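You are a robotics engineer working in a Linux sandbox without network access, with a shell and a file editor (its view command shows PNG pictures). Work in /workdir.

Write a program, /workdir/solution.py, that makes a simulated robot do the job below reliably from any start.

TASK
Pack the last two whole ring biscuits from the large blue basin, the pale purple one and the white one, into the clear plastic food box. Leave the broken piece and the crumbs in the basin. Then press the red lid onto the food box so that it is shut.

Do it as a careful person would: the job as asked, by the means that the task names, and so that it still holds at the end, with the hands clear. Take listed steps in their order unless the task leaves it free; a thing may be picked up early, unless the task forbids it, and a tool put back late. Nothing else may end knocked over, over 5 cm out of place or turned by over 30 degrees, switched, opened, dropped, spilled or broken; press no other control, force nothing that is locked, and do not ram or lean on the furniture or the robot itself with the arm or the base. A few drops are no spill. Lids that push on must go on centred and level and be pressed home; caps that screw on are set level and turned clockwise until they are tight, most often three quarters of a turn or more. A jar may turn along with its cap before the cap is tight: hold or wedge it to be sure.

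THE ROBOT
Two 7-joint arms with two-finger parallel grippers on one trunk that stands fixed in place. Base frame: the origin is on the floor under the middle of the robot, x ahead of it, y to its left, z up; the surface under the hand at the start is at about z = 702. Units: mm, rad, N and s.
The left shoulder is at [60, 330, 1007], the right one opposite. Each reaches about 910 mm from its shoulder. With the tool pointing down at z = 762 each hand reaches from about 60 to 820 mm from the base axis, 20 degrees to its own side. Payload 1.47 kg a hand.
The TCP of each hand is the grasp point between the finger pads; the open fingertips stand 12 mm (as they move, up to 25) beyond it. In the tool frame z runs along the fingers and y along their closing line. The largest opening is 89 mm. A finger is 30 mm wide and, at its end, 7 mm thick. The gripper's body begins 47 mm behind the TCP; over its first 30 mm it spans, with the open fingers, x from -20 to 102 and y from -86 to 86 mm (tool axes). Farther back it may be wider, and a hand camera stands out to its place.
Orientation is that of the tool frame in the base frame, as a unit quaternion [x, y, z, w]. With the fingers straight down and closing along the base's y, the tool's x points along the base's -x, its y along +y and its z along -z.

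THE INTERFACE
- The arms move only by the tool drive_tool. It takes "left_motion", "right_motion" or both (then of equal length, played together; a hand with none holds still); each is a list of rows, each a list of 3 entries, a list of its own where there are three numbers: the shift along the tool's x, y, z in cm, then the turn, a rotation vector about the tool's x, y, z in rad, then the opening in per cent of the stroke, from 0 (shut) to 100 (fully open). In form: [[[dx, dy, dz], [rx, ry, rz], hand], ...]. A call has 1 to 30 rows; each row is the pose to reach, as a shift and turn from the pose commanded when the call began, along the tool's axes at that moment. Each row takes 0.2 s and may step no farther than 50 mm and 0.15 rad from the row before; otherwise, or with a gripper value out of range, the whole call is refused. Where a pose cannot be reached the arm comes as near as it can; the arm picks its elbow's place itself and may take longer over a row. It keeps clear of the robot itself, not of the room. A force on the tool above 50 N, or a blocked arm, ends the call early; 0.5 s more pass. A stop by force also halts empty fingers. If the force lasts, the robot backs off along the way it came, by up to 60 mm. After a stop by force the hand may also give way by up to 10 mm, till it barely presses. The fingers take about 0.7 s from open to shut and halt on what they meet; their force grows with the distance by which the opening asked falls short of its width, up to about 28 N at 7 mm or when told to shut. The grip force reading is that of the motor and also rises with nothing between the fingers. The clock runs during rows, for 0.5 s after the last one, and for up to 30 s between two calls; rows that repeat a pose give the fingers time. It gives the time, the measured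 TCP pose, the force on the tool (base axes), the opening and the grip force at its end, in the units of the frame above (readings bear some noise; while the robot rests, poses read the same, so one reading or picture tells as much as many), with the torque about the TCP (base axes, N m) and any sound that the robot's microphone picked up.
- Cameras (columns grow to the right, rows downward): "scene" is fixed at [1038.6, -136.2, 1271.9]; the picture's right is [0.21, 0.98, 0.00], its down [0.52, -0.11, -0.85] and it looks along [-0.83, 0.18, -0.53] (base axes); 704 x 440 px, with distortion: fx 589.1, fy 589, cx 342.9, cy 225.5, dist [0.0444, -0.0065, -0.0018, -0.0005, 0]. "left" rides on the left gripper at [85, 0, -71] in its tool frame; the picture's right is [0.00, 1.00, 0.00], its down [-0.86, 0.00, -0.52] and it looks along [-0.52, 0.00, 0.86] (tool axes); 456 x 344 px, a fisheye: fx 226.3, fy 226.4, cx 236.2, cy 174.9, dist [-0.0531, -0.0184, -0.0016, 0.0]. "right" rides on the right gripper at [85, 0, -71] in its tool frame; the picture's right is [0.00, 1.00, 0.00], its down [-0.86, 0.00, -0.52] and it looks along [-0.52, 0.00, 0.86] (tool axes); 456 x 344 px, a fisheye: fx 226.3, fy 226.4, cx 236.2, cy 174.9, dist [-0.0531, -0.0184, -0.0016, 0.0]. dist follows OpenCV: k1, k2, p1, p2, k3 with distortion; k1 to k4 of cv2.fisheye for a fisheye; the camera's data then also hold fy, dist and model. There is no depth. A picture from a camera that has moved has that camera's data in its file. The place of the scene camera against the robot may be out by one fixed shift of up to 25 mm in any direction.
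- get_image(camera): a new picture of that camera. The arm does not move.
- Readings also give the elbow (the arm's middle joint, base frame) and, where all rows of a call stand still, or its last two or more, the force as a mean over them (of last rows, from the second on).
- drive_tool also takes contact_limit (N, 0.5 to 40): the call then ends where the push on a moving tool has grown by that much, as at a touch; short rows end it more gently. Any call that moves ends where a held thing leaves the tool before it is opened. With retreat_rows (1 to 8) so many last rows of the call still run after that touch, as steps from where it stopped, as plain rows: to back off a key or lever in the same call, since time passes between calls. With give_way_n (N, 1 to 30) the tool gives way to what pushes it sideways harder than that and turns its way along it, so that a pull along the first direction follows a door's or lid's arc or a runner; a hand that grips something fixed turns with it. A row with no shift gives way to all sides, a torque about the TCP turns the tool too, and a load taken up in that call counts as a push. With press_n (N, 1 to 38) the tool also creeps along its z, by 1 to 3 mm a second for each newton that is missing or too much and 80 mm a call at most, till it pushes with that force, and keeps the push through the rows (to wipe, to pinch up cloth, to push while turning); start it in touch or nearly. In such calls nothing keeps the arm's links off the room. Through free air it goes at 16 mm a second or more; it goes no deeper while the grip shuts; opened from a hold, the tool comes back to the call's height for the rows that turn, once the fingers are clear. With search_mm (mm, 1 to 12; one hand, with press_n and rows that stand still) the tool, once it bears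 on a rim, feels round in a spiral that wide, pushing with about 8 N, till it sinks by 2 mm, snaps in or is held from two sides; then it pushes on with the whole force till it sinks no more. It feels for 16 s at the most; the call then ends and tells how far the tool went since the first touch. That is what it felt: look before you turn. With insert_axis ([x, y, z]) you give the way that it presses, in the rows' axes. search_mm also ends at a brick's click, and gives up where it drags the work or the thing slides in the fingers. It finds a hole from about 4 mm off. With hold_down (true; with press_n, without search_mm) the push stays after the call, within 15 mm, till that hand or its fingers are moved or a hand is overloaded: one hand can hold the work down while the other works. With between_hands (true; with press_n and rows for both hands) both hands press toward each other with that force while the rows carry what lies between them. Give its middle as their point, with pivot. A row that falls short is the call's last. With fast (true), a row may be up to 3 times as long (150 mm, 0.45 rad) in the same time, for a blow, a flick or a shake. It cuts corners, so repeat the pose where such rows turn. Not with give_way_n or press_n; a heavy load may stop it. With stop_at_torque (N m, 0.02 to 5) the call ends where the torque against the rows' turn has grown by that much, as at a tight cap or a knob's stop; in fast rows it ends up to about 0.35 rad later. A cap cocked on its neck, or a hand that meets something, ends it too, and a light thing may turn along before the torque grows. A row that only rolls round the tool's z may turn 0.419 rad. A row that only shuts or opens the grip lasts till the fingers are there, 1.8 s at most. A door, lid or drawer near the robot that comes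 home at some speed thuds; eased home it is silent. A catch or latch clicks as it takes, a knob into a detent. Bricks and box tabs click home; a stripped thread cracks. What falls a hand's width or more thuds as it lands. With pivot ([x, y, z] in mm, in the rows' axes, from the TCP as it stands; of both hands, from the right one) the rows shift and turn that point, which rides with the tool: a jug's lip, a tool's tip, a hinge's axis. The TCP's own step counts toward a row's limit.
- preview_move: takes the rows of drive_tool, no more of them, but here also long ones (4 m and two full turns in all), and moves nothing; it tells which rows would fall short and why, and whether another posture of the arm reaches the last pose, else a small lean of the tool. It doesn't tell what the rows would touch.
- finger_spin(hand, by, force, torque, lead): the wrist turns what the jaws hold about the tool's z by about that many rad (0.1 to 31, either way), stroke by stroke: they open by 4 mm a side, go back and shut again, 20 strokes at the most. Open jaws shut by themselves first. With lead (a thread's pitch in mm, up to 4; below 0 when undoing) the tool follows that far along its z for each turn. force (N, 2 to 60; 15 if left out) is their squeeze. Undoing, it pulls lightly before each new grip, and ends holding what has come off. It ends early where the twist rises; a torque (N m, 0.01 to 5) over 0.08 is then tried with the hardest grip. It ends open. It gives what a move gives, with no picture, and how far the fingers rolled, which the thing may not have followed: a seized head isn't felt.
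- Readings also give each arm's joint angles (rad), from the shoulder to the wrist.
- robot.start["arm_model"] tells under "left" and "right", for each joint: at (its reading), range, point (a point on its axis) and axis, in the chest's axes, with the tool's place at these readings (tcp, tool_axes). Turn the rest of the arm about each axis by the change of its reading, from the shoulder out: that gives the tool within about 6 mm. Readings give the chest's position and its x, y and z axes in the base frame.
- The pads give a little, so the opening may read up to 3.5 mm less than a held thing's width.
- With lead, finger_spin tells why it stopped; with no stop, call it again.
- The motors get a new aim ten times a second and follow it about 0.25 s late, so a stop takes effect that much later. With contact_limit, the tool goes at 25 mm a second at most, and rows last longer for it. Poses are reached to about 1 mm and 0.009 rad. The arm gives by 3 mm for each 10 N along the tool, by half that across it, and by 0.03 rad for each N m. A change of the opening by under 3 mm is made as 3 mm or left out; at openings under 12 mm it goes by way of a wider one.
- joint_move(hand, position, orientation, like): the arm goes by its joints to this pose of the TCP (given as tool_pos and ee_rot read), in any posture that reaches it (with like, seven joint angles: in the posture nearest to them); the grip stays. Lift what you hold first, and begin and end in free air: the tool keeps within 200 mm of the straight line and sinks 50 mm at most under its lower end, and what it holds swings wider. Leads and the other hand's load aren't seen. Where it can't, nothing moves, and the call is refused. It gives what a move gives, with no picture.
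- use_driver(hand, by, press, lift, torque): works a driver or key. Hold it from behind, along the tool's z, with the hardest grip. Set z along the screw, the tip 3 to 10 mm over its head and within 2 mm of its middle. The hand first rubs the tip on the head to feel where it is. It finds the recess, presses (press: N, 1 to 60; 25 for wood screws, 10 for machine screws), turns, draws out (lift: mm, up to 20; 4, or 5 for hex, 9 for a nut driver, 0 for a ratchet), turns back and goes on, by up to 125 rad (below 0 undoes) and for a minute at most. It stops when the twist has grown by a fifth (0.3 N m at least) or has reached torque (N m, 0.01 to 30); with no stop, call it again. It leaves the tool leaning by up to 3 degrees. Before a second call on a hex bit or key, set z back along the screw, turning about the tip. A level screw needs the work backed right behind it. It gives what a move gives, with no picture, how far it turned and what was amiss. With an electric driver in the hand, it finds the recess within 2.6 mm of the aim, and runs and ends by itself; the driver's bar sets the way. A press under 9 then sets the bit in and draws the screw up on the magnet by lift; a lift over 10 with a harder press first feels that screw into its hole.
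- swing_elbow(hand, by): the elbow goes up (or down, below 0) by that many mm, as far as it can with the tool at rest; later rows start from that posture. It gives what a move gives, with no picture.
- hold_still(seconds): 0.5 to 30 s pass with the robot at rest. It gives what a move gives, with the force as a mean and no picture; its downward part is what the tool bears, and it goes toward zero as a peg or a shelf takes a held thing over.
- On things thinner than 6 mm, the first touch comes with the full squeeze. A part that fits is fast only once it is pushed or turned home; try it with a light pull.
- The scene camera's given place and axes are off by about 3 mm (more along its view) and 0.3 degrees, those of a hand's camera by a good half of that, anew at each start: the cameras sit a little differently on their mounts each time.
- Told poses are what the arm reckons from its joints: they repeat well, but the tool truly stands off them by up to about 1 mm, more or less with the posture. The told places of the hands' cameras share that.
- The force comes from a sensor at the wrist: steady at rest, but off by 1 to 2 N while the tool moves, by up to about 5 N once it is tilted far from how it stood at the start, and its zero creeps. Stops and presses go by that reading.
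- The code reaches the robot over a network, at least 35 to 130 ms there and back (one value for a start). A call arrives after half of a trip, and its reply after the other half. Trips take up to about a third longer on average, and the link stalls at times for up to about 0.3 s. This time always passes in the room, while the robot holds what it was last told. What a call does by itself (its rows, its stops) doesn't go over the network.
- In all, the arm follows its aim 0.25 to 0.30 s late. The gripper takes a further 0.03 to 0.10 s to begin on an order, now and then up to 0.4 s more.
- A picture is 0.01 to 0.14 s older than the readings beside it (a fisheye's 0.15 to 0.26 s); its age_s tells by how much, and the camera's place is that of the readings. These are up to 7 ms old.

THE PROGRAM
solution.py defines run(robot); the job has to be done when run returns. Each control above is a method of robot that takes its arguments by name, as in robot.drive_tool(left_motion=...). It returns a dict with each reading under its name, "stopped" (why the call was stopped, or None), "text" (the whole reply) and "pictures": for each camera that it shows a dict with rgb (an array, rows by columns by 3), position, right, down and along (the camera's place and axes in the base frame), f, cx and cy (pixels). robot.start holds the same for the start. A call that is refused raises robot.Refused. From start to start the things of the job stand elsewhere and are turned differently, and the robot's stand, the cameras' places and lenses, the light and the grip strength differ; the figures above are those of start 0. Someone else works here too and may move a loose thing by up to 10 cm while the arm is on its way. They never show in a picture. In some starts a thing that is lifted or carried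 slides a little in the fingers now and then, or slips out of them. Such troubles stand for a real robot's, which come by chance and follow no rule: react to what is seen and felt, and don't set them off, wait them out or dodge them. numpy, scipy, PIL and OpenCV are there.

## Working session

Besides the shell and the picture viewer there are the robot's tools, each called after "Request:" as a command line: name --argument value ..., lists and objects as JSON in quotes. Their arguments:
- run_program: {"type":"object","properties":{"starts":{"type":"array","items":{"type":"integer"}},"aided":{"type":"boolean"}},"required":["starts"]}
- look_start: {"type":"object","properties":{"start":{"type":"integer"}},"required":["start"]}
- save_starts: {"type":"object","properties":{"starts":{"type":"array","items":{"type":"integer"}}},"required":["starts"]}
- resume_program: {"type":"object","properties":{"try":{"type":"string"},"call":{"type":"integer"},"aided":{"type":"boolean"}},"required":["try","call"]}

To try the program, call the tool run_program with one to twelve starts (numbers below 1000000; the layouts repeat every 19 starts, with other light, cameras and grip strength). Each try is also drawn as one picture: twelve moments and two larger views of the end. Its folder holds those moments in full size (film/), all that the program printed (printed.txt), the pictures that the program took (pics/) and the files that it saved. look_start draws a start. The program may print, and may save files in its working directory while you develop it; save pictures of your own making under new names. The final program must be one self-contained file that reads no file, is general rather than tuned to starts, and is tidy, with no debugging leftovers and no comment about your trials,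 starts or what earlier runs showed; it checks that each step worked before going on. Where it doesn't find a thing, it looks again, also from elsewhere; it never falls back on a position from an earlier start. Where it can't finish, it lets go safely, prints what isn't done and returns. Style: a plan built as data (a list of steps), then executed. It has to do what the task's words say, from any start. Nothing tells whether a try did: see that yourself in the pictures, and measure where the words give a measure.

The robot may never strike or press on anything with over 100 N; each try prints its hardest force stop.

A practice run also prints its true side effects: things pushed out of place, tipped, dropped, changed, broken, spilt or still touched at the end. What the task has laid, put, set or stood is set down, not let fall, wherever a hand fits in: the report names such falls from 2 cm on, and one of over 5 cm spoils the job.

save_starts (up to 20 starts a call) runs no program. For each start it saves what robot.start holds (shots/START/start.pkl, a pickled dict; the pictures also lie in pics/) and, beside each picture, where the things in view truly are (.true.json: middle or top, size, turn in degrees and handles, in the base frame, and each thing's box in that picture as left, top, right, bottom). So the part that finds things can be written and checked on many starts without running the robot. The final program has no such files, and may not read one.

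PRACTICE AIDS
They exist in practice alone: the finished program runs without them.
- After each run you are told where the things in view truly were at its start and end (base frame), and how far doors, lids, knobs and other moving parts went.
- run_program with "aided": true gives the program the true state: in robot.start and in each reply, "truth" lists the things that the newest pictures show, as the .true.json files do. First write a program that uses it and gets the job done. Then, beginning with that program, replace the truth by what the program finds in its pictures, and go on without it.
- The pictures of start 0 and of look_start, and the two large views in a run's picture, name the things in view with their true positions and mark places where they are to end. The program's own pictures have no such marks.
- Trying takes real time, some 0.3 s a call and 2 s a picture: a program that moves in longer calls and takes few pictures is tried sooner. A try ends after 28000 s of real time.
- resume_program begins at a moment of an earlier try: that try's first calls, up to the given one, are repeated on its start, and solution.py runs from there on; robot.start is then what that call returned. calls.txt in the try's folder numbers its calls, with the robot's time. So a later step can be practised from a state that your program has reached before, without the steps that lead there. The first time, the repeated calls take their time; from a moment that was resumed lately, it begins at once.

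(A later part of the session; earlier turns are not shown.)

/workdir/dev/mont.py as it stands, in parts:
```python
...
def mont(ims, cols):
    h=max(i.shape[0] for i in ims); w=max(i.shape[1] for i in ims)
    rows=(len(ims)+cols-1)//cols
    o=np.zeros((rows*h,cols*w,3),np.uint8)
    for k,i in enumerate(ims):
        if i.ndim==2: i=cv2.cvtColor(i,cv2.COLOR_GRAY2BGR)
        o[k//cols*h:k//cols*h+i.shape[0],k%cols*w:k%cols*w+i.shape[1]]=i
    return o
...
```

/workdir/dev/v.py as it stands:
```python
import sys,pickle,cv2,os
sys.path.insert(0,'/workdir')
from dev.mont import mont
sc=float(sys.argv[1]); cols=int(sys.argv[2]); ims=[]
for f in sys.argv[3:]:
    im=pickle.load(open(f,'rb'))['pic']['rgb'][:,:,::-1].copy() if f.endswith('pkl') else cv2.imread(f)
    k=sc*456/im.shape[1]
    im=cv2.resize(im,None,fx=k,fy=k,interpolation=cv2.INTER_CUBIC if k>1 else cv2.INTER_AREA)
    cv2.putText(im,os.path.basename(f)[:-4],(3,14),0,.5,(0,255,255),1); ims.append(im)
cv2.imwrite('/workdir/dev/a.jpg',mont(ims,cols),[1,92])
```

Request:
run_program --starts '[0,2,5,6,8,11,14,15]' --aided true

```text
start 0: the program ran to its end; ended at 56 s after 36 calls; force stops 0; side effects: none; picture: runs/009_start0/film.png
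truly, at the start (base frame, mm): ring biscuit middle [595.0, 160.0, 712.0], turned -90.0 degrees; food box middle [458.0, -56.0, 732.0], turned -17.0 degrees; ring biscuit middle [535.0, 150.0, 711.0], turned -90.0 degrees; large serving basin middle [550.0, 160.0, 743.0], turned -90.0 degrees; icing crumb middle [486.0, 209.0, 708.0], turned -92.0 degrees; icing crumb middle [481.0, 199.0, 707.0], turned -92.0 degrees; broken biscuit middle [498.0, 192.0, 709.0], turned -92.0 degrees; icing crumb middle [502.0, 210.0, 708.0], turned -93.0 degrees; icing crumb middle [495.0, 165.0, 707.0], turned -92.0 degrees; lid middle [550.0, -230.0, 720.0], turned -90.0 degrees; taped biscuit carton middle [856.0, 161.0, 822.0], turned -88.0 degrees
truly, at the end (base frame, mm): ring biscuit middle [595.0, 160.0, 712.0], turned -90.0 degrees; food box middle [458.0, -56.0, 732.0], turned -17.0 degrees; ring biscuit middle [535.0, 150.0, 711.0], turned -90.0 degrees; lid middle [458.0, -56.0, 763.0], turned 163.0 degrees; large serving basin middle [550.0, 160.0, 743.0], turned -90.0 degrees; icing crumb middle [495.0, 165.0, 707.0], turned -92.0 degrees; broken biscuit middle [498.0, 192.0, 709.0], turned -92.0 degrees; icing crumb middle [481.0, 199.0, 707.0], turned -92.0 degrees; icing crumb middle [486.0, 209.0, 708.0], turned -92.0 degrees; icing crumb middle [502.0, 210.0, 708.0], turned -93.0 degrees
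STOP stopped in row 17 (right hand): the force on the tool changed by as mu
shut [599.7, -229.6, 747.4] F [-0.2, 0.0, 0.1] T [-0.02, -0.02, 0.0] w 12.7 27.7 
    lid [457.0, -57.0, 802.0] 163.0 1 [793.0, 811.0]
    lid [458.0, -56.0, 763.0] 163.0 0 [754.0, 771.0]

start 2: the program ran to its end; ended at 54 s after 36 calls; force stops 0; side effects: none; picture: runs/009_start2/film.png
truly, at the start (base frame, mm): ring biscuit middle [645.0, 210.0, 712.0], turned -90.0 degrees; food box middle [539.0, 14.0, 732.0], turned -156.0 degrees; ring biscuit middle [585.0, 200.0, 711.0], turned -90.0 degrees; lid middle [600.0, -180.0, 720.0], turned -90.0 degrees; large serving basin middle [600.0, 210.0, 743.0], turned -90.0 degrees; icing crumb middle [536.0, 259.0, 708.0], turned -92.0 degrees; broken biscuit middle [548.0, 242.0, 709.0], turned -92.0 degrees; icing crumb middle [552.0, 260.0, 708.0], turned -93.0 degrees; icing crumb middle [545.0, 215.0, 707.0], turned -92.0 degrees
truly, at the end (base frame, mm): ring biscuit middle [645.0, 210.0, 712.0], turned -90.0 degrees; food box middle [539.0, 14.0, 732.0], turned -156.0 degrees; ring biscuit middle [585.0, 200.0, 711.0], turned -90.0 degrees; lid middle [538.0, 13.0, 767.0], turned -156.0 degrees; large serving basin middle [600.0, 210.0, 743.0], turned -90.0 degrees; icing crumb middle [545.0, 215.0, 707.0], turned -92.0 degrees; icing crumb middle [530.0, 238.0, 707.0], turned -92.0 degrees; broken biscuit middle [548.0, 242.0, 709.0], turned -92.0 degrees; icing crumb middle [531.0, 249.0, 707.0], turned -92.0 degrees; icing crumb middle [536.0, 259.0, 708.0], turned -92.0 degrees; icing crumb middle [552.0, 260.0, 708.0], turned -93.0 degrees; taped biscuit carton middle [906.0, 211.0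, 822.0], turned -88.0 degrees
STOP stopped in row 17 (right hand): the force on the tool changed by as mu
shut [649.0, -179.2, 747.7] F [-0.3, -0.2, -0.2] T [0.02, -0.02, -0.01] w 12.8 28.0 
    lid [539.0, 14.0, 800.0] -156.0 0 [792.0, 809.0]
    lid [538.0, 13.0, 767.0] -156.0 4 [752.0, 781.0]

start 5: the program ran to its end; ended at 55 s after 36 calls; force stops 0; side effects: none; picture: runs/009_start5/film.png
truly, at the start (base frame, mm): ring biscuit middle [595.0, 260.0, 712.0], turned -90.0 degrees; food box middle [548.0, 63.0, 732.0], turned -145.0 degrees; ring biscuit middle [535.0, 250.0, 711.0], turned -90.0 degrees; lid middle [550.0, -130.0, 720.0], turned -90.0 degrees; large serving basin middle [550.0, 260.0, 743.0], turned -90.0 degrees; icing crumb middle [495.0, 265.0, 707.0], turned -92.0 degrees; icing crumb middle [480.0, 288.0, 707.0], turned -92.0 degrees; broken biscuit middle [498.0, 292.0, 709.0], turned -92.0 degrees
truly, at the end (base frame, mm): ring biscuit middle [595.0, 260.0, 712.0], turned -90.0 degrees; food box middle [548.0, 63.0, 732.0], turned -145.0 degrees; ring biscuit middle [535.0, 250.0, 711.0], turned -90.0 degrees; lid middle [548.0, 63.0, 763.0], turned -145.0 degrees; large serving basin middle [550.0, 260.0, 743.0], turned -90.0 degrees; icing crumb middle [495.0, 265.0, 707.0], turned -92.0 degrees; broken biscuit middle [498.0, 292.0, 709.0], turned -92.0 degrees; icing crumb middle [480.0, 288.0, 707.0], turned -92.0 degrees; icing crumb middle [486.0, 309.0, 708.0], turned -92.0 degrees; icing crumb middle [481.0, 299.0, 707.0], turned -92.0 degrees; icing crumb middle [502.0, 310.0, 708.0], turned -93.0 degrees; taped biscuit carton middle [856.0, 261.0, 822.0], turned -88.0 degrees
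STOP stopped in row 16 (right hand): the force on the tool changed by as mu
shut [599.0, -129.5, 747.6] F [0.0, 0.0, -0.1] T [-0.01, 0.01, -0.01] w 12.8 27.9 
    lid [548.0, 63.0, 803.0] -145.0 5 [789.0, 816.0]
    lid [548.0, 63.0, 763.0] -145.0 0 [754.0, 771.0]

start 6: the program ran to its end; ended at 52 s after 36 calls; force stops 0; side effects: none; picture: runs/009_start6/film.png
truly, at the start (base frame, mm): ring biscuit middle [595.0, 260.0, 712.0], turned -90.0 degrees; food box middle [432.0, 98.0, 732.0], turned -6.0 degrees; ring biscuit middle [535.0, 250.0, 711.0], turned -90.0 degrees; large serving basin middle [550.0, 260.0, 743.0], turned -90.0 degrees; icing crumb middle [486.0, 310.0, 708.0], turned -92.0 degrees; icing crumb middle [502.0, 310.0, 708.0], turned -93.0 degrees; broken biscuit middle [498.0, 292.0, 709.0], turned -92.0 degrees; icing crumb middle [495.0, 265.0, 707.0], turned -92.0 degrees; lid middle [550.0, -130.0, 720.0], turned -90.0 degrees; taped biscuit carton middle [856.0, 261.0, 822.0], turned -88.0 degrees
truly, at the end (base frame, mm): ring biscuit middle [595.0, 260.0, 712.0], turned -90.0 degrees; food box middle [432.0, 98.0, 732.0], turned -6.0 degrees; ring biscuit middle [535.0, 250.0, 711.0], turned -90.0 degrees; lid middle [432.0, 98.0, 763.0], turned 174.0 degrees; icing crumb middle [495.0, 265.0, 707.0], turned -92.0 degrees; large serving basin middle [550.0, 260.0, 743.0], turned -90.0 degrees; icing crumb middle [480.0, 289.0, 707.0], turned -92.0 degrees; broken biscuit middle [498.0, 292.0, 709.0], turned -92.0 degrees; icing crumb middle [481.0, 299.0, 707.0], turned -92.0 degrees; icing crumb middle [486.0, 310.0, 708.0], turned -92.0 degrees; icing crumb middle [502.0, 310.0, 708.0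], turned -93.0 degrees
STOP stopped in row 17 (right hand): the force on the tool changed by as mu
shut [599.2, -130.2, 747.7] F [-0.3, -0.5, 0.0] T [0.04, -0.03, -0.03] w 12.8 27.8 
    lid [432.0, 98.0, 800.0] 174.0 0 [791.0, 809.0]
    lid [432.0, 98.0, 763.0] 174.0 0 [754.0, 771.0]

start 8: the program ran to its end; ended at 58 s after 36 calls; force stops 0; side effects: none; picture: runs/009_start8/film.png
truly, at the start (base frame, mm): ring biscuit middle [545.0, 260.0, 712.0], turned -90.0 degrees; food box middle [467.0, 53.0, 732.0], turned -95.0 degrees; ring biscuit middle [485.0, 250.0, 711.0], turned -90.0 degrees; lid middle [500.0, -130.0, 720.0], turned -90.0 degrees; large serving basin middle [500.0, 260.0, 743.0], turned -90.0 degrees; icing crumb middle [445.0, 265.0, 707.0], turned -92.0 degrees; broken biscuit middle [448.0, 292.0, 709.0], turned -92.0 degrees; icing crumb middle [430.0, 289.0, 707.0], turned -92.0 degrees; icing crumb middle [436.0, 310.0, 708.0], turned -92.0 degrees; icing crumb middle [452.0, 310.0, 708.0], turned -93.0 degrees; taped biscuit carton middle [806.0, 261.0, 822.0], turned -88.0 degrees
truly, at the end (base frame, mm): ring biscuit middle [545.0, 260.0, 712.0], turned -90.0 degrees; food box middle [467.0, 53.0, 732.0], turned -95.0 degrees; ring biscuit middle [485.0, 250.0, 711.0], turned -90.0 degrees; lid middle [466.0, 52.0, 767.0], turned -95.0 degrees; large serving basin middle [500.0, 260.0, 743.0], turned -90.0 degrees; icing crumb middle [445.0, 265.0, 707.0], turned -92.0 degrees; icing crumb middle [436.0, 310.0, 708.0], turned -92.0 degrees; icing crumb middle [452.0, 310.0, 708.0], turned -93.0 degrees; icing crumb middle [430.0, 289.0, 707.0], turned -92.0 degrees; broken biscuit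 middle [448.0, 292.0, 709.0], turned -92.0 degrees; taped biscuit carton middle [806.0, 261.0, 822.0], turned -88.0 degrees
STOP stopped in row 17 (right hand): the force on the tool changed by as mu
shut [548.3, -130.7, 747.2] F [-0.2, 0.0, 0.8] T [0.01, -0.01, 0.0] w 12.8 28.1 
    lid [467.0, 53.0, 801.0] -95.0 1 [792.0, 810.0]
    lid [466.0, 52.0, 767.0] -95.0 4 [752.0, 781.0]

start 11: the program ran to its end; ended at 56 s after 36 calls; force stops 0; side effects: none; picture: runs/009_start11/film.png
truly, at the start (base frame, mm): ring biscuit middle [645.0, 210.0, 712.0], turned -90.0 degrees; food box middle [528.0, 8.0, 732.0], turned 136.0 degrees; ring biscuit middle [585.0, 200.0, 711.0], turned -90.0 degrees; large serving basin middle [600.0, 210.0, 743.0], turned -90.0 degrees; icing crumb middle [545.0, 215.0, 707.0], turned -92.0 degrees; broken biscuit middle [548.0, 242.0, 709.0], turned -92.0 degrees; icing crumb middle [536.0, 259.0, 708.0], turned -92.0 degrees; icing crumb middle [552.0, 260.0, 708.0], turned -93.0 degrees; lid middle [600.0, -180.0, 720.0], turned -90.0 degrees
truly, at the end (base frame, mm): ring biscuit middle [645.0, 210.0, 712.0], turned -90.0 degrees; food box middle [528.0, 8.0, 732.0], turned 136.0 degrees; ring biscuit middle [585.0, 200.0, 711.0], turned -90.0 degrees; lid middle [528.0, 8.0, 763.0], turned 136.0 degrees; large serving basin middle [600.0, 210.0, 743.0], turned -90.0 degrees; icing crumb middle [545.0, 215.0, 707.0], turned -92.0 degrees; broken biscuit middle [548.0, 242.0, 709.0], turned -92.0 degrees; icing crumb middle [536.0, 259.0, 708.0], turned -92.0 degrees; icing crumb middle [552.0, 260.0, 708.0], turned -93.0 degrees; taped biscuit carton middle [906.0, 211.0, 822.0], turned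 -88.0 degrees
STOP stopped in row 17 (right hand): the force on the tool changed by as mu
shut [649.6, -179.8, 746.8] F [0.2, -0.6, 0.5] T [0.06, 0.02, -0.02] w 12.8 28.2 
    lid [528.0, 9.0, 801.0] 136.0 1 [791.0, 810.0]
    lid [528.0, 8.0, 763.0] 136.0 0 [754.0, 771.0]

start 14: the program ran to its end; ended at 55 s after 36 calls; force stops 0; side effects: none; picture: runs/009_start14/film.png
truly, at the start (base frame, mm): ring biscuit middle [595.0, 210.0, 712.0], turned -90.0 degrees; food box middle [553.0, 26.0, 732.0], turned 171.0 degrees; ring biscuit middle [535.0, 200.0, 711.0], turned -90.0 degrees; lid middle [550.0, -180.0, 720.0], turned -90.0 degrees; large serving basin middle [550.0, 210.0, 743.0], turned -90.0 degrees; icing crumb middle [480.0, 238.0, 707.0], turned -92.0 degrees; icing crumb middle [481.0, 249.0, 707.0], turned -92.0 degrees; icing crumb middle [486.0, 259.0, 708.0], turned -92.0 degrees; broken biscuit middle [498.0, 242.0, 709.0], turned -92.0 degrees; icing crumb middle [495.0, 215.0, 707.0], turned -92.0 degrees; icing crumb middle [502.0, 260.0, 708.0], turned -93.0 degrees
truly, at the end (base frame, mm): ring biscuit middle [595.0, 210.0, 712.0], turned -90.0 degrees; food box middle [553.0, 26.0, 732.0], turned 171.0 degrees; ring biscuit middle [535.0, 200.0, 711.0], turned -90.0 degrees; large serving basin middle [550.0, 210.0, 743.0], turned -90.0 degrees; icing crumb middle [495.0, 215.0, 707.0], turned -92.0 degrees; broken biscuit middle [498.0, 242.0, 709.0], turned -92.0 degrees; icing crumb middle [480.0, 238.0, 707.0], turned -92.0 degrees; icing crumb middle [481.0, 249.0, 707.0], turned -92.0 degrees; icing crumb middle [502.0, 260.0, 708.0], turned -93.0 degrees; icing crumb middle [486.0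, 259.0, 708.0], turned -92.0 degrees; lid middle [478.0, -237.0, 710.0], turned 168.0 degrees; taped biscuit carton middle [856.0, 211.0, 822.0], turned -88.0 degrees
STOP stopped in row 17 (right hand): the force on the tool changed by as mu
shut [598.8, -180.0, 747.3] F [-0.3, -0.4, 0.4] T [0.03, 0.03, 0.0] w 12.9 27.9 
STOP stopped in row 16 (right hand): the held thing left the tool; the comm
    lid [478.0, -237.0, 710.0] 168.0 180 [702.0, 719.0]
    lid [478.0, -237.0, 710.0] 168.0 180 [702.0, 719.0]

start 15: the program ran to its end; ended at 58 s after 36 calls; force stops 0; side effects: none; picture: runs/009_start15/film.png
truly, at the start (base frame, mm): ring biscuit middle [595.0, 260.0, 712.0], turned -90.0 degrees; food box middle [448.0, 59.0, 732.0], turned -40.0 degrees; ring biscuit middle [535.0, 250.0, 711.0], turned -90.0 degrees; large serving basin middle [550.0, 260.0, 743.0], turned -90.0 degrees; icing crumb middle [495.0, 265.0, 707.0], turned -92.0 degrees; broken biscuit middle [498.0, 292.0, 709.0], turned -92.0 degrees; icing crumb middle [486.0, 310.0, 708.0], turned -92.0 degrees; icing crumb middle [502.0, 310.0, 708.0], turned -93.0 degrees; lid middle [550.0, -130.0, 720.0], turned -90.0 degrees
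truly, at the end (base frame, mm): ring biscuit middle [595.0, 260.0, 712.0], turned -90.0 degrees; food box middle [448.0, 59.0, 732.0], turned -40.0 degrees; ring biscuit middle [535.0, 250.0, 711.0], turned -90.0 degrees; lid middle [448.0, 58.0, 767.0], turned 140.0 degrees; large serving basin middle [550.0, 260.0, 743.0], turned -90.0 degrees; icing crumb middle [495.0, 265.0, 707.0], turned -92.0 degrees; broken biscuit middle [498.0, 292.0, 709.0], turned -92.0 degrees; icing crumb middle [486.0, 310.0, 708.0], turned -92.0 degrees; icing crumb middle [502.0, 310.0, 708.0], turned -93.0 degrees
STOP stopped in row 17 (right hand): the force on the tool changed by as mu
shut [598.7, -130.3, 747.1] F [0.5, -0.3, 0.2] T [0.02, 0.05, -0.01] w 12.7 20.1 
    lid [447.0, 57.0, 801.0] 140.0 1 [791.0, 810.0]
    lid [448.0, 58.0, 767.0] 140.0 7 [751.0, 783.0]
```

```bash
cd /workdir/runs; grep -n "" 009_start14/calls.txt | sed -n 20,30p | cut -c1-150; python3 ../dev/v.py 0.9 5 009_start14/held[0-4].pkl 009_start5/held[0-4].pkl 009_start6/held[0-3].pkl 009_start6/on0.pkl 009_start15/held[0-3].pkl 009_start15/on0.pkl
```

```text
20:20 30.5 s drive_tool
21:21 34.9 s drive_tool
22:22 34.9 s get_image
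23:23 36.1 s drive_tool
24:24 36.2 s get_image
25:25 39.8 s drive_tool
26:26 39.8 s get_image
27:27 42.8 s drive_tool
28:28 42.9 s get_image
29:29 45.3 s drive_tool
30:30 45.3 s get_image
```

View /workdir/dev/a.jpg

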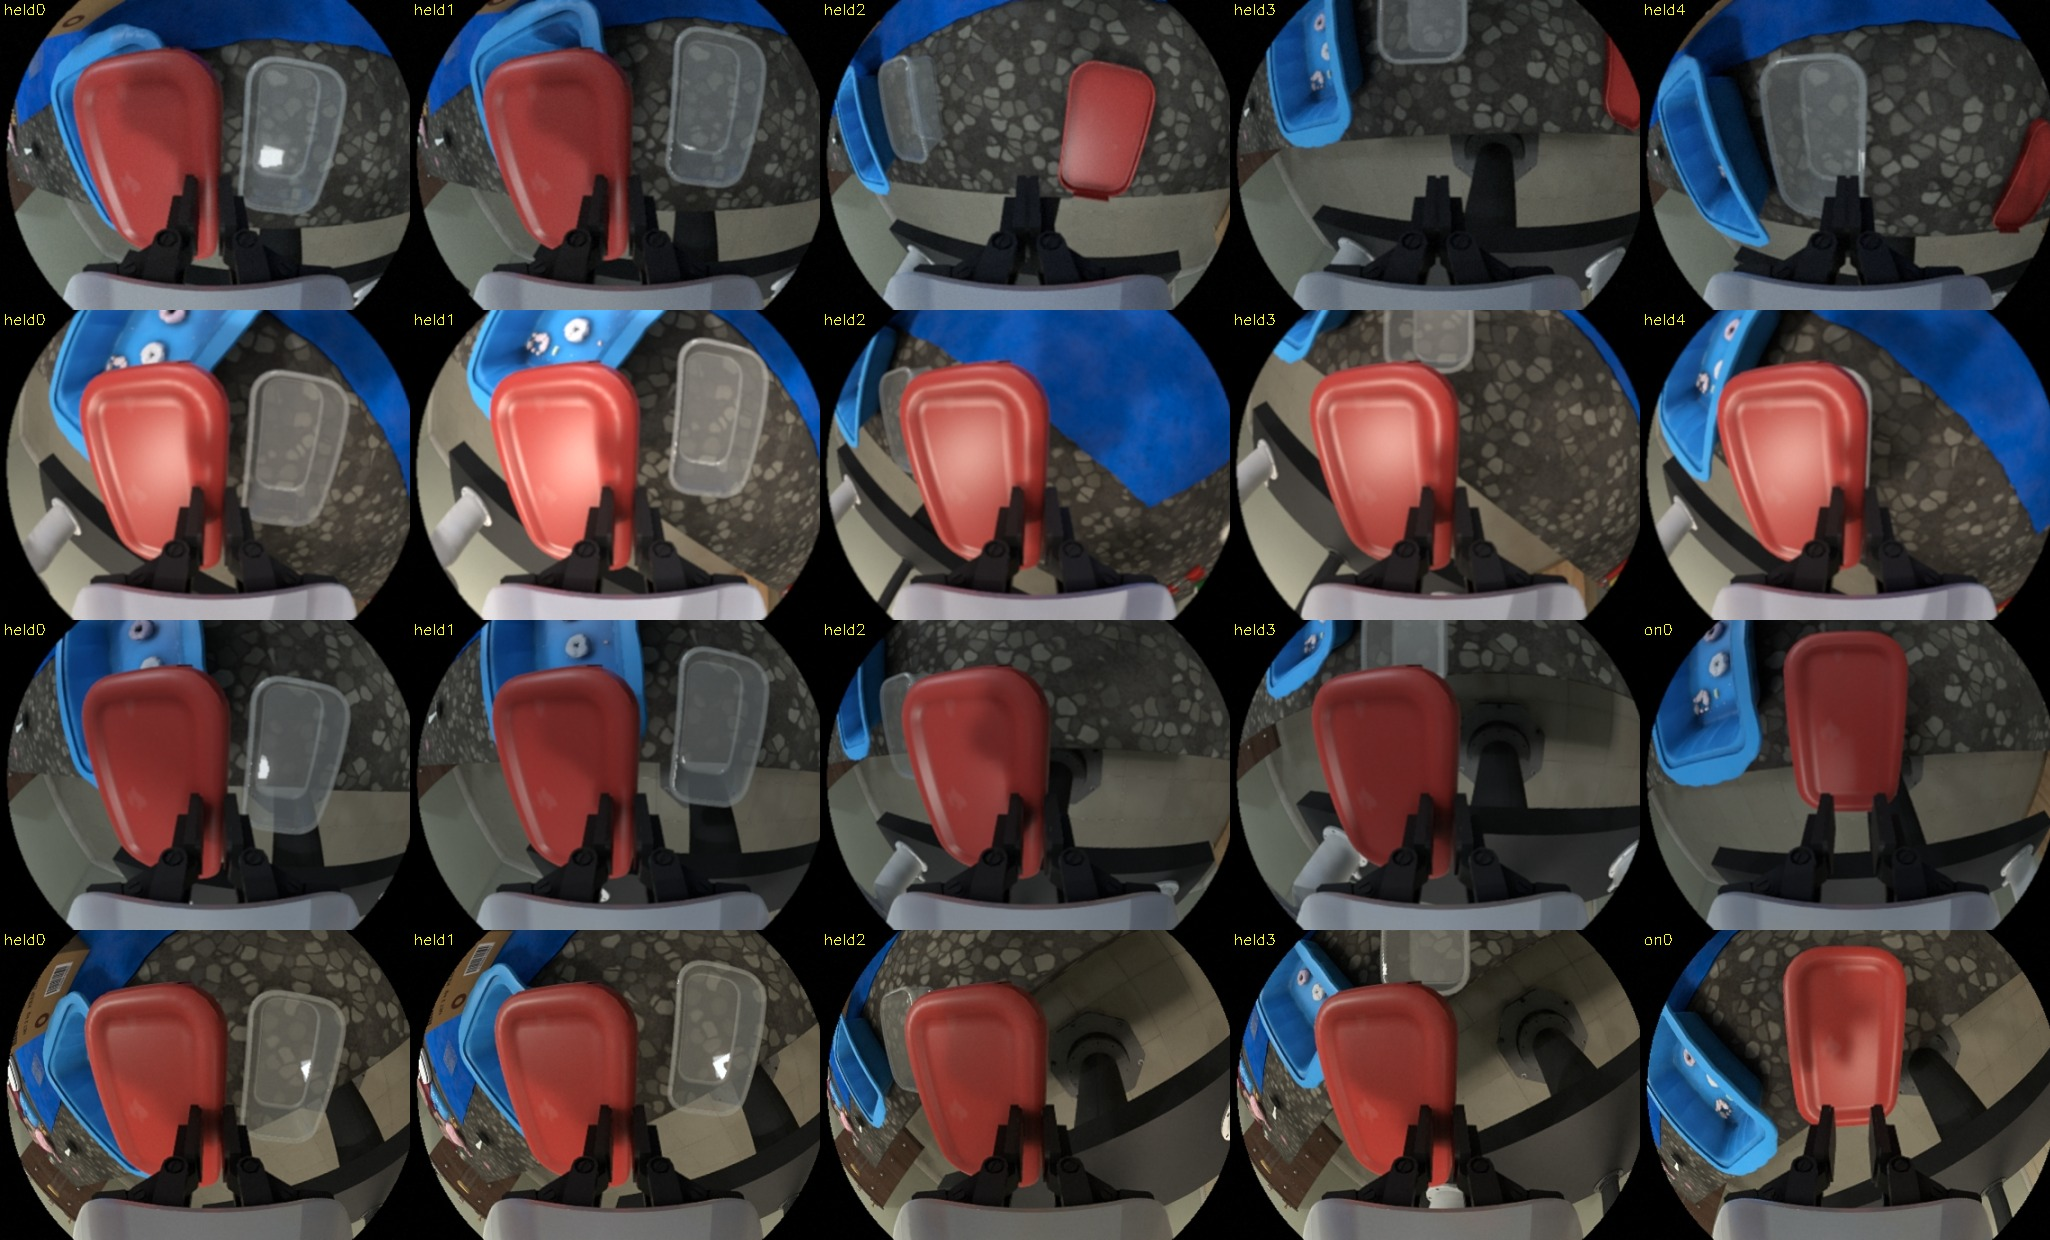

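```bash
cd /workdir; mkdir -p src; cat > src/10_geom.py <<'E'
# ---------------------------------------------------------------- geometry

UP = np.array([0.0, 0.0, 1.0])
FINGERS_DOWN = np.diag([-1.0, 1.0, -1.0])


def turn(axis, degrees):
    return Rotation.from_euler(axis, degrees, degrees=True).as_matrix()


def wrap(degrees, period=360.0):
    return (degrees + period / 2) % period - period / 2


def at_height(point, z):
    return np.array([point[0], point[1], z], float)


def flat_distance(a, b):
    return float(np.hypot(a[0] - b[0], a[1] - b[1]))


class Pose:
    """A position p and axes R; a @ b chains poses, a(points) carries points."""

    def __init__(self, p=(0, 0, 0), R=None):
        self.p = np.array(p, float)
        self.R = np.eye(3) if R is None else np.array(R, float)

    def __matmul__(self, other):
        return Pose(self(other.p), self.R @ other.R)

    def __call__(self, points):
        return np.asarray(points, float) @ self.R.T + self.p

    def inverse(self):
        return Pose(-self.R.T @ self.p, self.R.T)

    def shifted(self, by):
        return Pose(self.p + by, self.R)

    def at_height(self, z):
        return Pose(at_height(self.p, z), self.R)

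    def toward(self, other, share):
        twist = Rotation.from_matrix(self.R.T @ other.R).as_rotvec()
        return Pose(self.p + share * (other.p - self.p),
                    self.R @ Rotation.from_rotvec(share * twist).as_matrix())

    def angle_to(self, other):
        return float(np.degrees(Rotation.from_matrix(self.R.T @ other.R).magnitude()))

    @property
    def yaw(self):
        return float(np.degrees(np.arctan2(self.R[1, 0], self.R[0, 0])))

    @property
    def tilt(self):
        return float(np.degrees(np.arccos(np.clip(self.R[2, 2], -1, 1))))


def level_pose(point, yaw):
    return Pose(point, turn("z", yaw))


def tool_down(point, yaw=0.0, pitch=0.0):
    """Fingers down; at yaw 0 the camera is on the robot's side, and pitch raises it."""
    return Pose(point, turn("z", yaw) @ turn("y", pitch) @ FINGERS_DOWN)


class Outline:
    """A rectangle with round corners about the origin, long along x."""

    def __init__(self, length, width, radius):
        self.half = np.array([length / 2, width / 2])
        self.radius = radius

    def outside_by(self, points):
        q = np.abs(np.asarray(points)[..., :2]) - (self.half - self.radius)
        return np.linalg.norm(np.maximum(q, 0), axis=-1) + np.minimum(q.max(-1), 0) - self.radius

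    def samples(self, spacing):
        """Points along the outline (z = 0) and their outward normals."""
        a, b = self.half - self.radius
        points, normals = [], []
        for quarter in range(4):
            out, side = (a, b) if quarter % 2 == 0 else (b, a)
            straight = max(1, int(round(2 * side / spacing)))
            curved = max(1, int(round(np.pi / 2 * self.radius / spacing)))
            along = np.r_[side * (2 * (np.arange(straight) + 0.5) / straight - 1), [side] * curved]
            angle = np.r_[np.zeros(straight), np.pi / 2 * (np.arange(curved) + 0.5) / curved]
            normal = np.c_[np.cos(angle), np.sin(angle), 0 * angle]
            point = np.c_[0 * along + out, along, 0 * along] + self.radius * normal
            axes = turn("z", 90 * quarter)
            points.append(point @ axes.T)
            normals.append(normal @ axes.T)
        return np.vstack(points), np.vstack(normals)


E
cat > src/30_view.py <<'E'
# ---------------------------------------------------------------- pictures

class View:
    """A hand camera's fisheye picture, with the pixels that the hand itself hides."""

    def __init__(self, picture, tool, opening):
        self.rgb = np.asarray(picture["rgb"], np.float32)
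        self.camera = Pose(picture["position"],
                           np.array([picture["right"], picture["down"], picture["along"]]).T)
        self.focal = np.array([picture["f"], picture["fy"]])
        self.centre = np.array([picture["cx"], picture["cy"]])
        self.dist = list(picture["dist"])
        self.tool = tool
        rows, cols = np.indices(self.rgb.shape[:2])
        spread = np.hypot(cols - self.centre[0], rows - self.centre[1]) / self.focal[0]
        clear = (spread < LENS_SPREAD).astype(np.uint8)
        for part in hand_parts(opening):
            pixels = np.round(self.project(tool(part))).astype(np.int32)
            cv2.fillConvexPoly(clear, cv2.convexHull(pixels), 0)
        self.clear = cv2.erode(clear, np.ones((9, 9), np.uint8)).astype(np.float32)

    def project(self, points):
        c = (np.asarray(points, float) - self.camera.p) @ self.camera.R
        radius = np.maximum(np.hypot(c[..., 0], c[..., 1]), 1e-9)
        angle = np.minimum(np.arctan2(radius, c[..., 2]), 1.4)
        bent = angle * np.polyval(self.dist[::-1] + [1.0], angle ** 2)
        return c[..., :2] * (bent / radius)[..., None] * self.focal + self.centre

    def sample(self, image, points):
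        """The image's values at a 2-d grid of points in space, and which are in sight."""
        pixels = self.project(points).astype(np.float32)
        values = cv2.remap(image, pixels, None, cv2.INTER_LINEAR, borderMode=cv2.BORDER_REPLICATE)
        return values, cv2.remap(self.clear, pixels, None, cv2.INTER_LINEAR) > 0.99

    def brightness(self):
        return np.log(self.rgb.min(axis=2) * 0.5 + self.rgb.mean(axis=2) * 0.5 + 25)

    def redness(self):
        r, g, b = np.moveaxis(self.rgb, 2, 0)
        return (r - np.maximum(g, b)) / (r + 20)

    def blueness(self):
        r, _, b = np.moveaxis(self.rgb, 2, 0)
        return (b - r) / (b + 20)


def level_grid(middle, reach, z, step):
    """Points of a level square; rows run along y, columns along x."""
    ticks = np.arange(-reach, reach + step / 2, step)
    x, y = np.meshgrid(middle[0] + ticks, middle[1] + ticks)
    return np.dstack([x, y, np.full_like(x, z)])


E
cat > src/00_head.py <<'E'
"""Pack the two whole ring biscuits into the clear food box and press its red lid shut.

The left hand moves the biscuits. The right hand pinches the lid by its raised
rim, hooks it over the box and presses it home. Everything is found with the
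hand cameras. Lengths are in mm and angles in degrees, in the base frame.
"""
from collections import namedtuple

import cv2
import numpy as np
from scipy.ndimage import gaussian_filter1d
from scipy.optimize import least_squares
from scipy.spatial.transform import Rotation

E
cat > src/20_sizes.py <<'E'
# ---------------------------------------------------------------- the hand and the things

LENS_SPREAD = 0.98


def finger_reach(opening):
    """How far the fingertips stand beyond the TCP."""
    return float(np.interp(opening, [0, 15, 34, 44, 62, 89], [24.7, 25.2, 24.7, 23.7, 20.7, 12.3]))


def hand_parts(opening):
    """Corner points (tool frame) of convex parts that cover the fingers and the body."""
    pad, tip = opening / 2, finger_reach(opening)
    sections = [(15, [(pad, tip), (pad + 7, tip), (pad + 10, tip - 30), (pad, tip - 30)]),
                (15, [(pad, tip - 22), (pad + 15, tip - 22), (pad + 18, tip - 50), (pad, tip - 50)]),
                (17, [(pad + 2, tip - 40), (pad + 18, tip - 40), (pad + 34, tip - 58),
                      (pad + 34, -62), (8, -62)])]
    parts = [np.array([(x, side * y, z) for x in (-half, half) for y, z in corners])
             for half, corners in sections for side in (-1, 1)]
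    return parts + [np.array([(x, y, z) for x in (-20, 24) for y in (-60, 0, 60) for z in (-55, -90)])]


E
cat > dev/common.py <<'E'
import glob,pickle,json,sys,os
sys.path.insert(0,'/workdir')
from dev.mont import mont
exec(''.join(open(f).read() for f in sorted(glob.glob('/workdir/src/[0-8]*.py'))))
def load(f):
    d=pickle.load(open(f,'rb')); st=d['st']; p=d['pic']
    h=min(('left','right'),key=lambda h:abs(np.linalg.norm(np.array(st[h+'_tool_pos'])-p['position'])-111))
    v=View(p,Pose(st[h+'_tool_pos'],Rotation.from_quat(st[h+'_ee_rot']).as_matrix()),st[h+'_width']); v.truth=d['truth']; v.name=f
    return v
def startview(s,h):
    st=pickle.load(open(f'/workdir/shots/{s}/start.pkl','rb'))
    v=View(st['pictures'][h],Pose(st[h+'_tool_pos'],Rotation.from_quat(st[h+'_ee_rot']).as_matrix()),st[h+'_width'])
    v.truth=sum([json.load(open(f'/workdir/shots/{s}/pics/000_{c}.true.json'))['things'] for c in (h,'scene')],[]); v.name=f'{s}{h}'
    return v
def T(v,name): return [t for t in v.truth if t['name']==name]
def bgr(a): return np.clip(a,0,255).astype(np.uint8)[:,:,::-1].copy()
def out(ims,cols): cv2.imwrite('/workdir/dev/a.jpg',mont(ims,cols),[1,90])
E
cat > dev/t1.py <<'E'
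exec(open('/workdir/dev/common.py').read())
ims=[]
for f in ['009_start0/boxL0','009_start6/boxL0','009_start14/held0','002_start0/box_top','009_start6/held0','009_start14/held4']:
    v=load(f'runs/{f}.pkl'); t=T(v,'food box')[0]; P=level_pose(at_height(t['centre'],762),t['yaw'])
    g=level_grid((0,0),95,0,1/3)[105:-105]
    im,ok=v.sample(v.rgb,P(g)); im=im*1.6; im[~ok]*=[1,.5,.5]; im=bgr(im)
    for p in Outline(162,90,22).samples(6)[0]: cv2.circle(im,(int(round((p[0]+95)*3)),int(round((p[1]+60)*3))),1,(0,255,0),-1)
    ims.append(im)
for f in ['009_start6/held0','009_start0/basin1','009_start15/boxL0']:
    v=load(f'runs/{f}.pkl'); im=v.rgb*1.3; im[v.clear<.5]+=[0,50,0]; ims.append(bgr(im))
out(ims,3)
E
python3 dev/t1.py
```

```text
(no output)
```

View /workdir/dev/a.jpg

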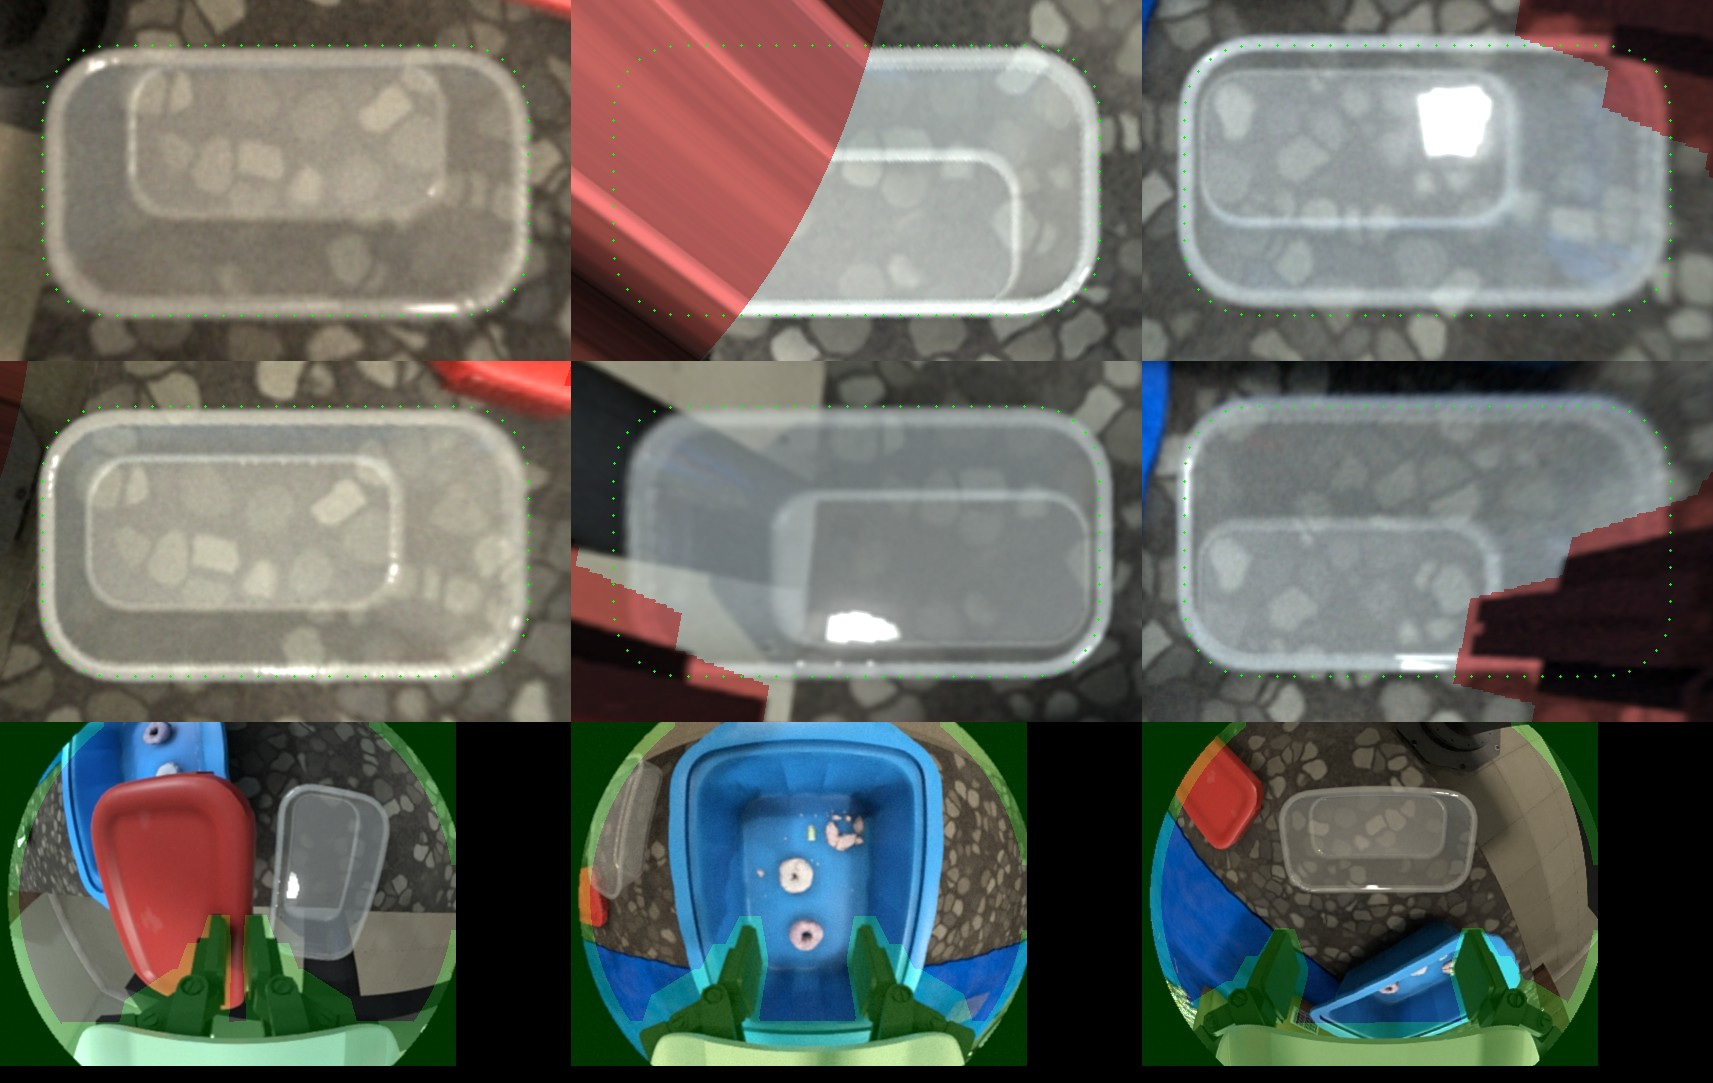

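```bash
cd /workdir; python3 - <<'E'
import pickle,glob
for f in sorted(glob.glob('runs/009*/boxL0.pkl')):
    s=pickle.load(open(f,'rb'))['st']; print(f[9:16],s['left_tool_pos'],s['left_ee_rot'],s['left_joint angles'],s['right_tool_pos'],[k for k in s if not k.startswith(('left','right','chest'))][3:])
s=pickle.load(open('runs/009_start6/boxL0.pkl','rb'))['st'];print(s['text'][:200])
E
python3 - <<'E'
import re
p='/workdir/src/20_sizes.py'; s=open(p).read()
s=s.replace("""(17, [(pad + 2, tip - 40), (pad + 18, tip - 40), (pad + 34, tip - 58),
                      (pad + 34, -62), (8, -62)])]""","""(17, [(pad + 2, tip - 40), (pad + 18, tip - 40), (pad / 2 + 28, -62), (8, -62)]),
                (8, [(pad + 10, tip - 50), (pad + 20, tip - 50), (pad + 33, tip - 64),
                     (pad + 33, -62), (pad + 10, -62)])]""")
open(p,'w').write(s)
E
cat > src/40_fit.py <<'E'
# ---------------------------------------------------------------- fitting shapes to edges

class Shape:
    """An outline swept along a side profile of (inset, z) pairs, and the image it stands out in."""

    def __init__(self, outline, profile, image, spacing=3.0):
        self.outline = outline
        self.image = image
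        self.base, self.normals = outline.samples(spacing)
        self.skin = np.stack([self.base - inset * self.normals + z * UP for inset, z in profile], 1)

    def silhouette(self, view, pose):
        """The points of the shape that form its contour, their pixels and outward directions."""
        skin = pose(self.skin)
        pixels = view.project(skin)
        run = view.project(skin[:, 0] + np.cross(UP, self.normals) @ pose.R.T) - pixels[:, 0]
        outward = np.c_[-run[:, 1], run[:, 0]] / (np.linalg.norm(run, axis=1)[:, None] + 1e-9)
        outward *= np.sign((view.camera.p - pose.p) @ pose.R[:, 2])
        pick = np.arange(len(skin)), np.einsum("nkd,nd->nk", pixels, outward).argmax(axis=1)
        return self.skin[pick], pixels[pick], outward


Edges = namedtuple("Edges", "view points pixels outward scale in_sight")
Fit = namedtuple("Fit", "pose support in_sight mount")


def find_edges(view, image, shape, pose, reach):
    """The steepest outward drop of the image within reach (mm) of each contour point."""
    points, pixels, outward = shape.silhouette(view, pose)
    scale = view.focal[0] / np.linalg.norm(pose(points) - view.camera.p, axis=1)
    limit = np.maximum(reach * scale, 2.0)
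    step = 0.5
    offsets = step * np.arange(-int(limit.max() / step) - 6, int(limit.max() / step) + 7)
    grid = (pixels[:, None] + offsets[:, None] * outward[:, None]).astype(np.float32)
    values = cv2.remap(image, grid, None, cv2.INTER_LINEAR, borderMode=cv2.BORDER_REPLICATE)
    clear = cv2.remap(view.clear, grid, None, cv2.INTER_LINEAR) > 0.99
    drop = -gaussian_filter1d(values, 1.6, axis=1, order=1, mode="nearest") / step
    nearness = np.maximum(1 - 0.5 * (offsets / limit[:, None]) ** 2, 0)
    nearness *= clear & (np.abs(offsets) <= limit[:, None])
    row = np.arange(len(points))
    best = np.clip((drop * nearness).argmax(axis=1), 1, len(offsets) - 2)
    before, peak, after = (drop[row, best + k] for k in (-1, 0, 1))
    in_sight = clear[:, len(offsets) // 2]
    good = in_sight & (peak > MIN_EDGE) & (peak >= before) & (peak >= after)
    offset = offsets[best] + step * 0.5 * (after - before) / np.maximum(2 * peak - before - after, 1e-6)
    pixels = pixels + offset[:, None] * outward
    return Edges(view, points[good], pixels[good], outward[good], scale[good], int(in_sight.sum()))


def nudged(pose, change):
    """The pose shifted by change[:3] and turned about its own origin by change[3:] degrees."""
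    return Pose(pose.p + change[:3], Rotation.from_rotvec(change[3:], degrees=True).as_matrix() @ pose.R)


def fit_shape(views, shape, guess, freedom, reaches=(8, 4, 2, 1.5), mount_freedom=(0,) * 6):
    """Fit the shape's contour to the views.

    freedom is the likely error of the guess in x, y, z and about them, and
    mount_freedom that of the camera's seat on the tool. support is the share of
    the contour in sight that lies on an edge.
    """
    spread = np.r_[freedom, mount_freedom].astype(float)
    free = spread > 0
    images = [cv2.GaussianBlur(shape.image(view), (0, 0), 0.7) for view in views]

    def unpack(x):
        change = np.zeros(12)
        change[free] = x * spread[free]
        return nudged(guess, change[:6]), nudged(Pose(), change[6:])

    def misses(x, edges):
        pose, mount = unpack(x)
        gaps = []
        for e in edges:
            seen = e.view.camera @ mount.inverse() @ e.view.camera.inverse() @ pose
            gaps.append(np.sum((e.view.project(seen(e.points)) - e.pixels) * e.outward, axis=1))
        return np.concatenate(gaps)

    def cost(x, edges, soft):
        gap = misses(x, edges) / soft
        return np.r_[np.sign(gap) * np.sqrt(np.log1p(gap ** 2)), PRIOR_WEIGHT * x]

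    x = np.zeros(free.sum())
    for reach in reaches:
        pose, mount = unpack(x)
        edges = [find_edges(v, image, shape, v.camera @ mount.inverse() @ v.camera.inverse() @ pose, reach)
                 for v, image in zip(views, images)]
        x = least_squares(cost, x, args=(edges, max(0.4, reach / 4)), diff_step=1e-4, max_nfev=20).x
    pose, mount = unpack(x)
    allowed = np.maximum(1.0, 0.9 * np.concatenate([e.scale for e in edges]))
    in_sight = sum(e.in_sight for e in edges)
    support = np.sum(np.abs(misses(x, edges)) < allowed) / max(in_sight, 1)
    return Fit(pose, float(support), in_sight / (len(views) * len(shape.base)), mount)


E
sed -i 's/^LENS_SPREAD = 0.98/LENS_SPREAD = 0.98\nMIN_EDGE = 0.012\nPRIOR_WEIGHT = 2.0/' src/20_sizes.py
sed -i 's/, diff_step=1e-4//' src/40_fit.py
cat > dev/t2.py <<'E'
exec(open('/workdir/dev/common.py').read())
import time
def lidshape(L=170,W=98,R=26,r=5,img=View.redness):
    prof=[(r*(1-np.cos(a)),-r*(1-np.sin(a))) for a in np.linspace(0,np.pi/2,6)]+[(0,-17)]
    return Shape(Outline(L,W,R),prof,img)
S=lidshape()
import matplotlib; matplotlib.use('Agg'); import matplotlib.pyplot as plt
fig,ax=plt.subplots(7,1,figsize=(14,12))
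for s in (0,2,5,6,8,11,14,15):
    V=[load(f'runs/009_start{s}/lid{k}.pkl') for k in range(6)]
    t=T(V[0],'lid')[0]; P=level_pose(at_height(t['centre'],729),-90)
    t0=time.time()
    f=fit_shape(V,S,P,(10,10,0,0,0,5),mount_freedom=(2,2,2,.2,.2,.2))
    print(s,(f.pose.p-P.p).round(2),round(f.pose.yaw,2),round(f.support,2),f.mount.p.round(2),Rotation.from_matrix(f.mount.R).as_rotvec(degrees=True).round(2),round(time.time()-t0,2))
    for k,v in enumerate(V):
        v.camera=v.camera@f.mount
        e=find_edges(v,cv2.GaussianBlur(S.image(v),(0,0),.7),S,f.pose,4)
        r=-np.sum((v.project(f.pose(e.points))-e.pixels)*e.outward,1)/e.scale
        idx=np.argmin(np.linalg.norm(e.points[:,None,:2]-S.base[None,:,:2],axis=2),1)
        ax[k].plot(idx,r,'.',ms=3); ax[k].set_ylim(-3,4); ax[k].grid(True); ax[k].set_title(str(f.pose.inverse()(v.camera.p).round()),fontsize=8,pad=1)
ax[6].plot(S.base[:,:2])
plt.tight_layout(); plt.savefig('dev/a.jpg',dpi=90)
E
python3 dev/t2.py
```

```text
start0/ [465.8, -27.3, 859.8] [-0.591, 0.806, 0.0, 0.002] [2.955, -0.637, -2.072, 1.868, -0.654, 1.04, -0.721] [549.7, -370.3, 790.8] []
start11 [548.9, 29.9, 859.7] [-0.391, 0.92, 0.002, 0.002] [0.806, 0.473, -0.297, 1.747, 0.157, 0.946, -1.888] [600.1, -320.6, 789.9] []
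start14 [556.8, 55.8, 860.0] [-0.647, 0.762, 0.002, -0.003] [0.864, 0.475, -0.419, 1.768, 0.236, 0.955, -1.384] [549.2, -319.8, 789.5] []
start15 [468.0, 81.4, 860.2] [-0.422, 0.907, 0.0, 0.001] [2.588, -0.398, -1.979, 2.143, -0.476, 0.89, -1.379] [550.0, -269.2, 789.8] []
start2/ [525.9, 41.3, 860.2] [0.838, -0.545, -0.002, 0.002] [0.984, 0.422, -0.483, 1.857, 0.244, 0.925, -0.764] [599.8, -319.9, 789.8] []
start5/ [531.0, 87.7, 860.9] [0.887, -0.463, 0.0, 0.001] [2.772, -0.511, -2.192, 1.927, -0.503, 0.963, -0.143] [550.4, -271.4, 790.6] []
start6/ [514.2, 210.6, 872.7] [-0.266, 0.964, -0.001, 0.003] [-1.745, -1.791, 1.15, 2.065, 1.578, 2.037, 3.061] [584.8, -224.0, 790.0] []
start8/ [436.3, 55.7, 861.0] [0.999, -0.044, 0.0, 0.002] [2.716, -0.272, -2.056, 2.203, -0.323, 0.834, 0.778] [500.4, -269.8, 790.2] []
time_s: 11.4
left_tool_pos: [514.2, 210.6, 872.7]
left_ee_rot: [-0.266, 0.964, -0.001, 0.003]
left_contact_force: [0.0, -0.2, 0.1]
left_wrist_torque: [0.03, 0.01, -0.01]
left_width: 88.8
left_grip_forTraceback (most recent call last):
  File "/workdir/dev/t2.py", line 7, in <module>
    import matplotlib; matplotlib.use('Agg'); import matplotlib.pyplot as plt
    ^^^^^^^^^^^^^^^^^
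ModuleNotFoundError: No module named 'matplotlib'
```

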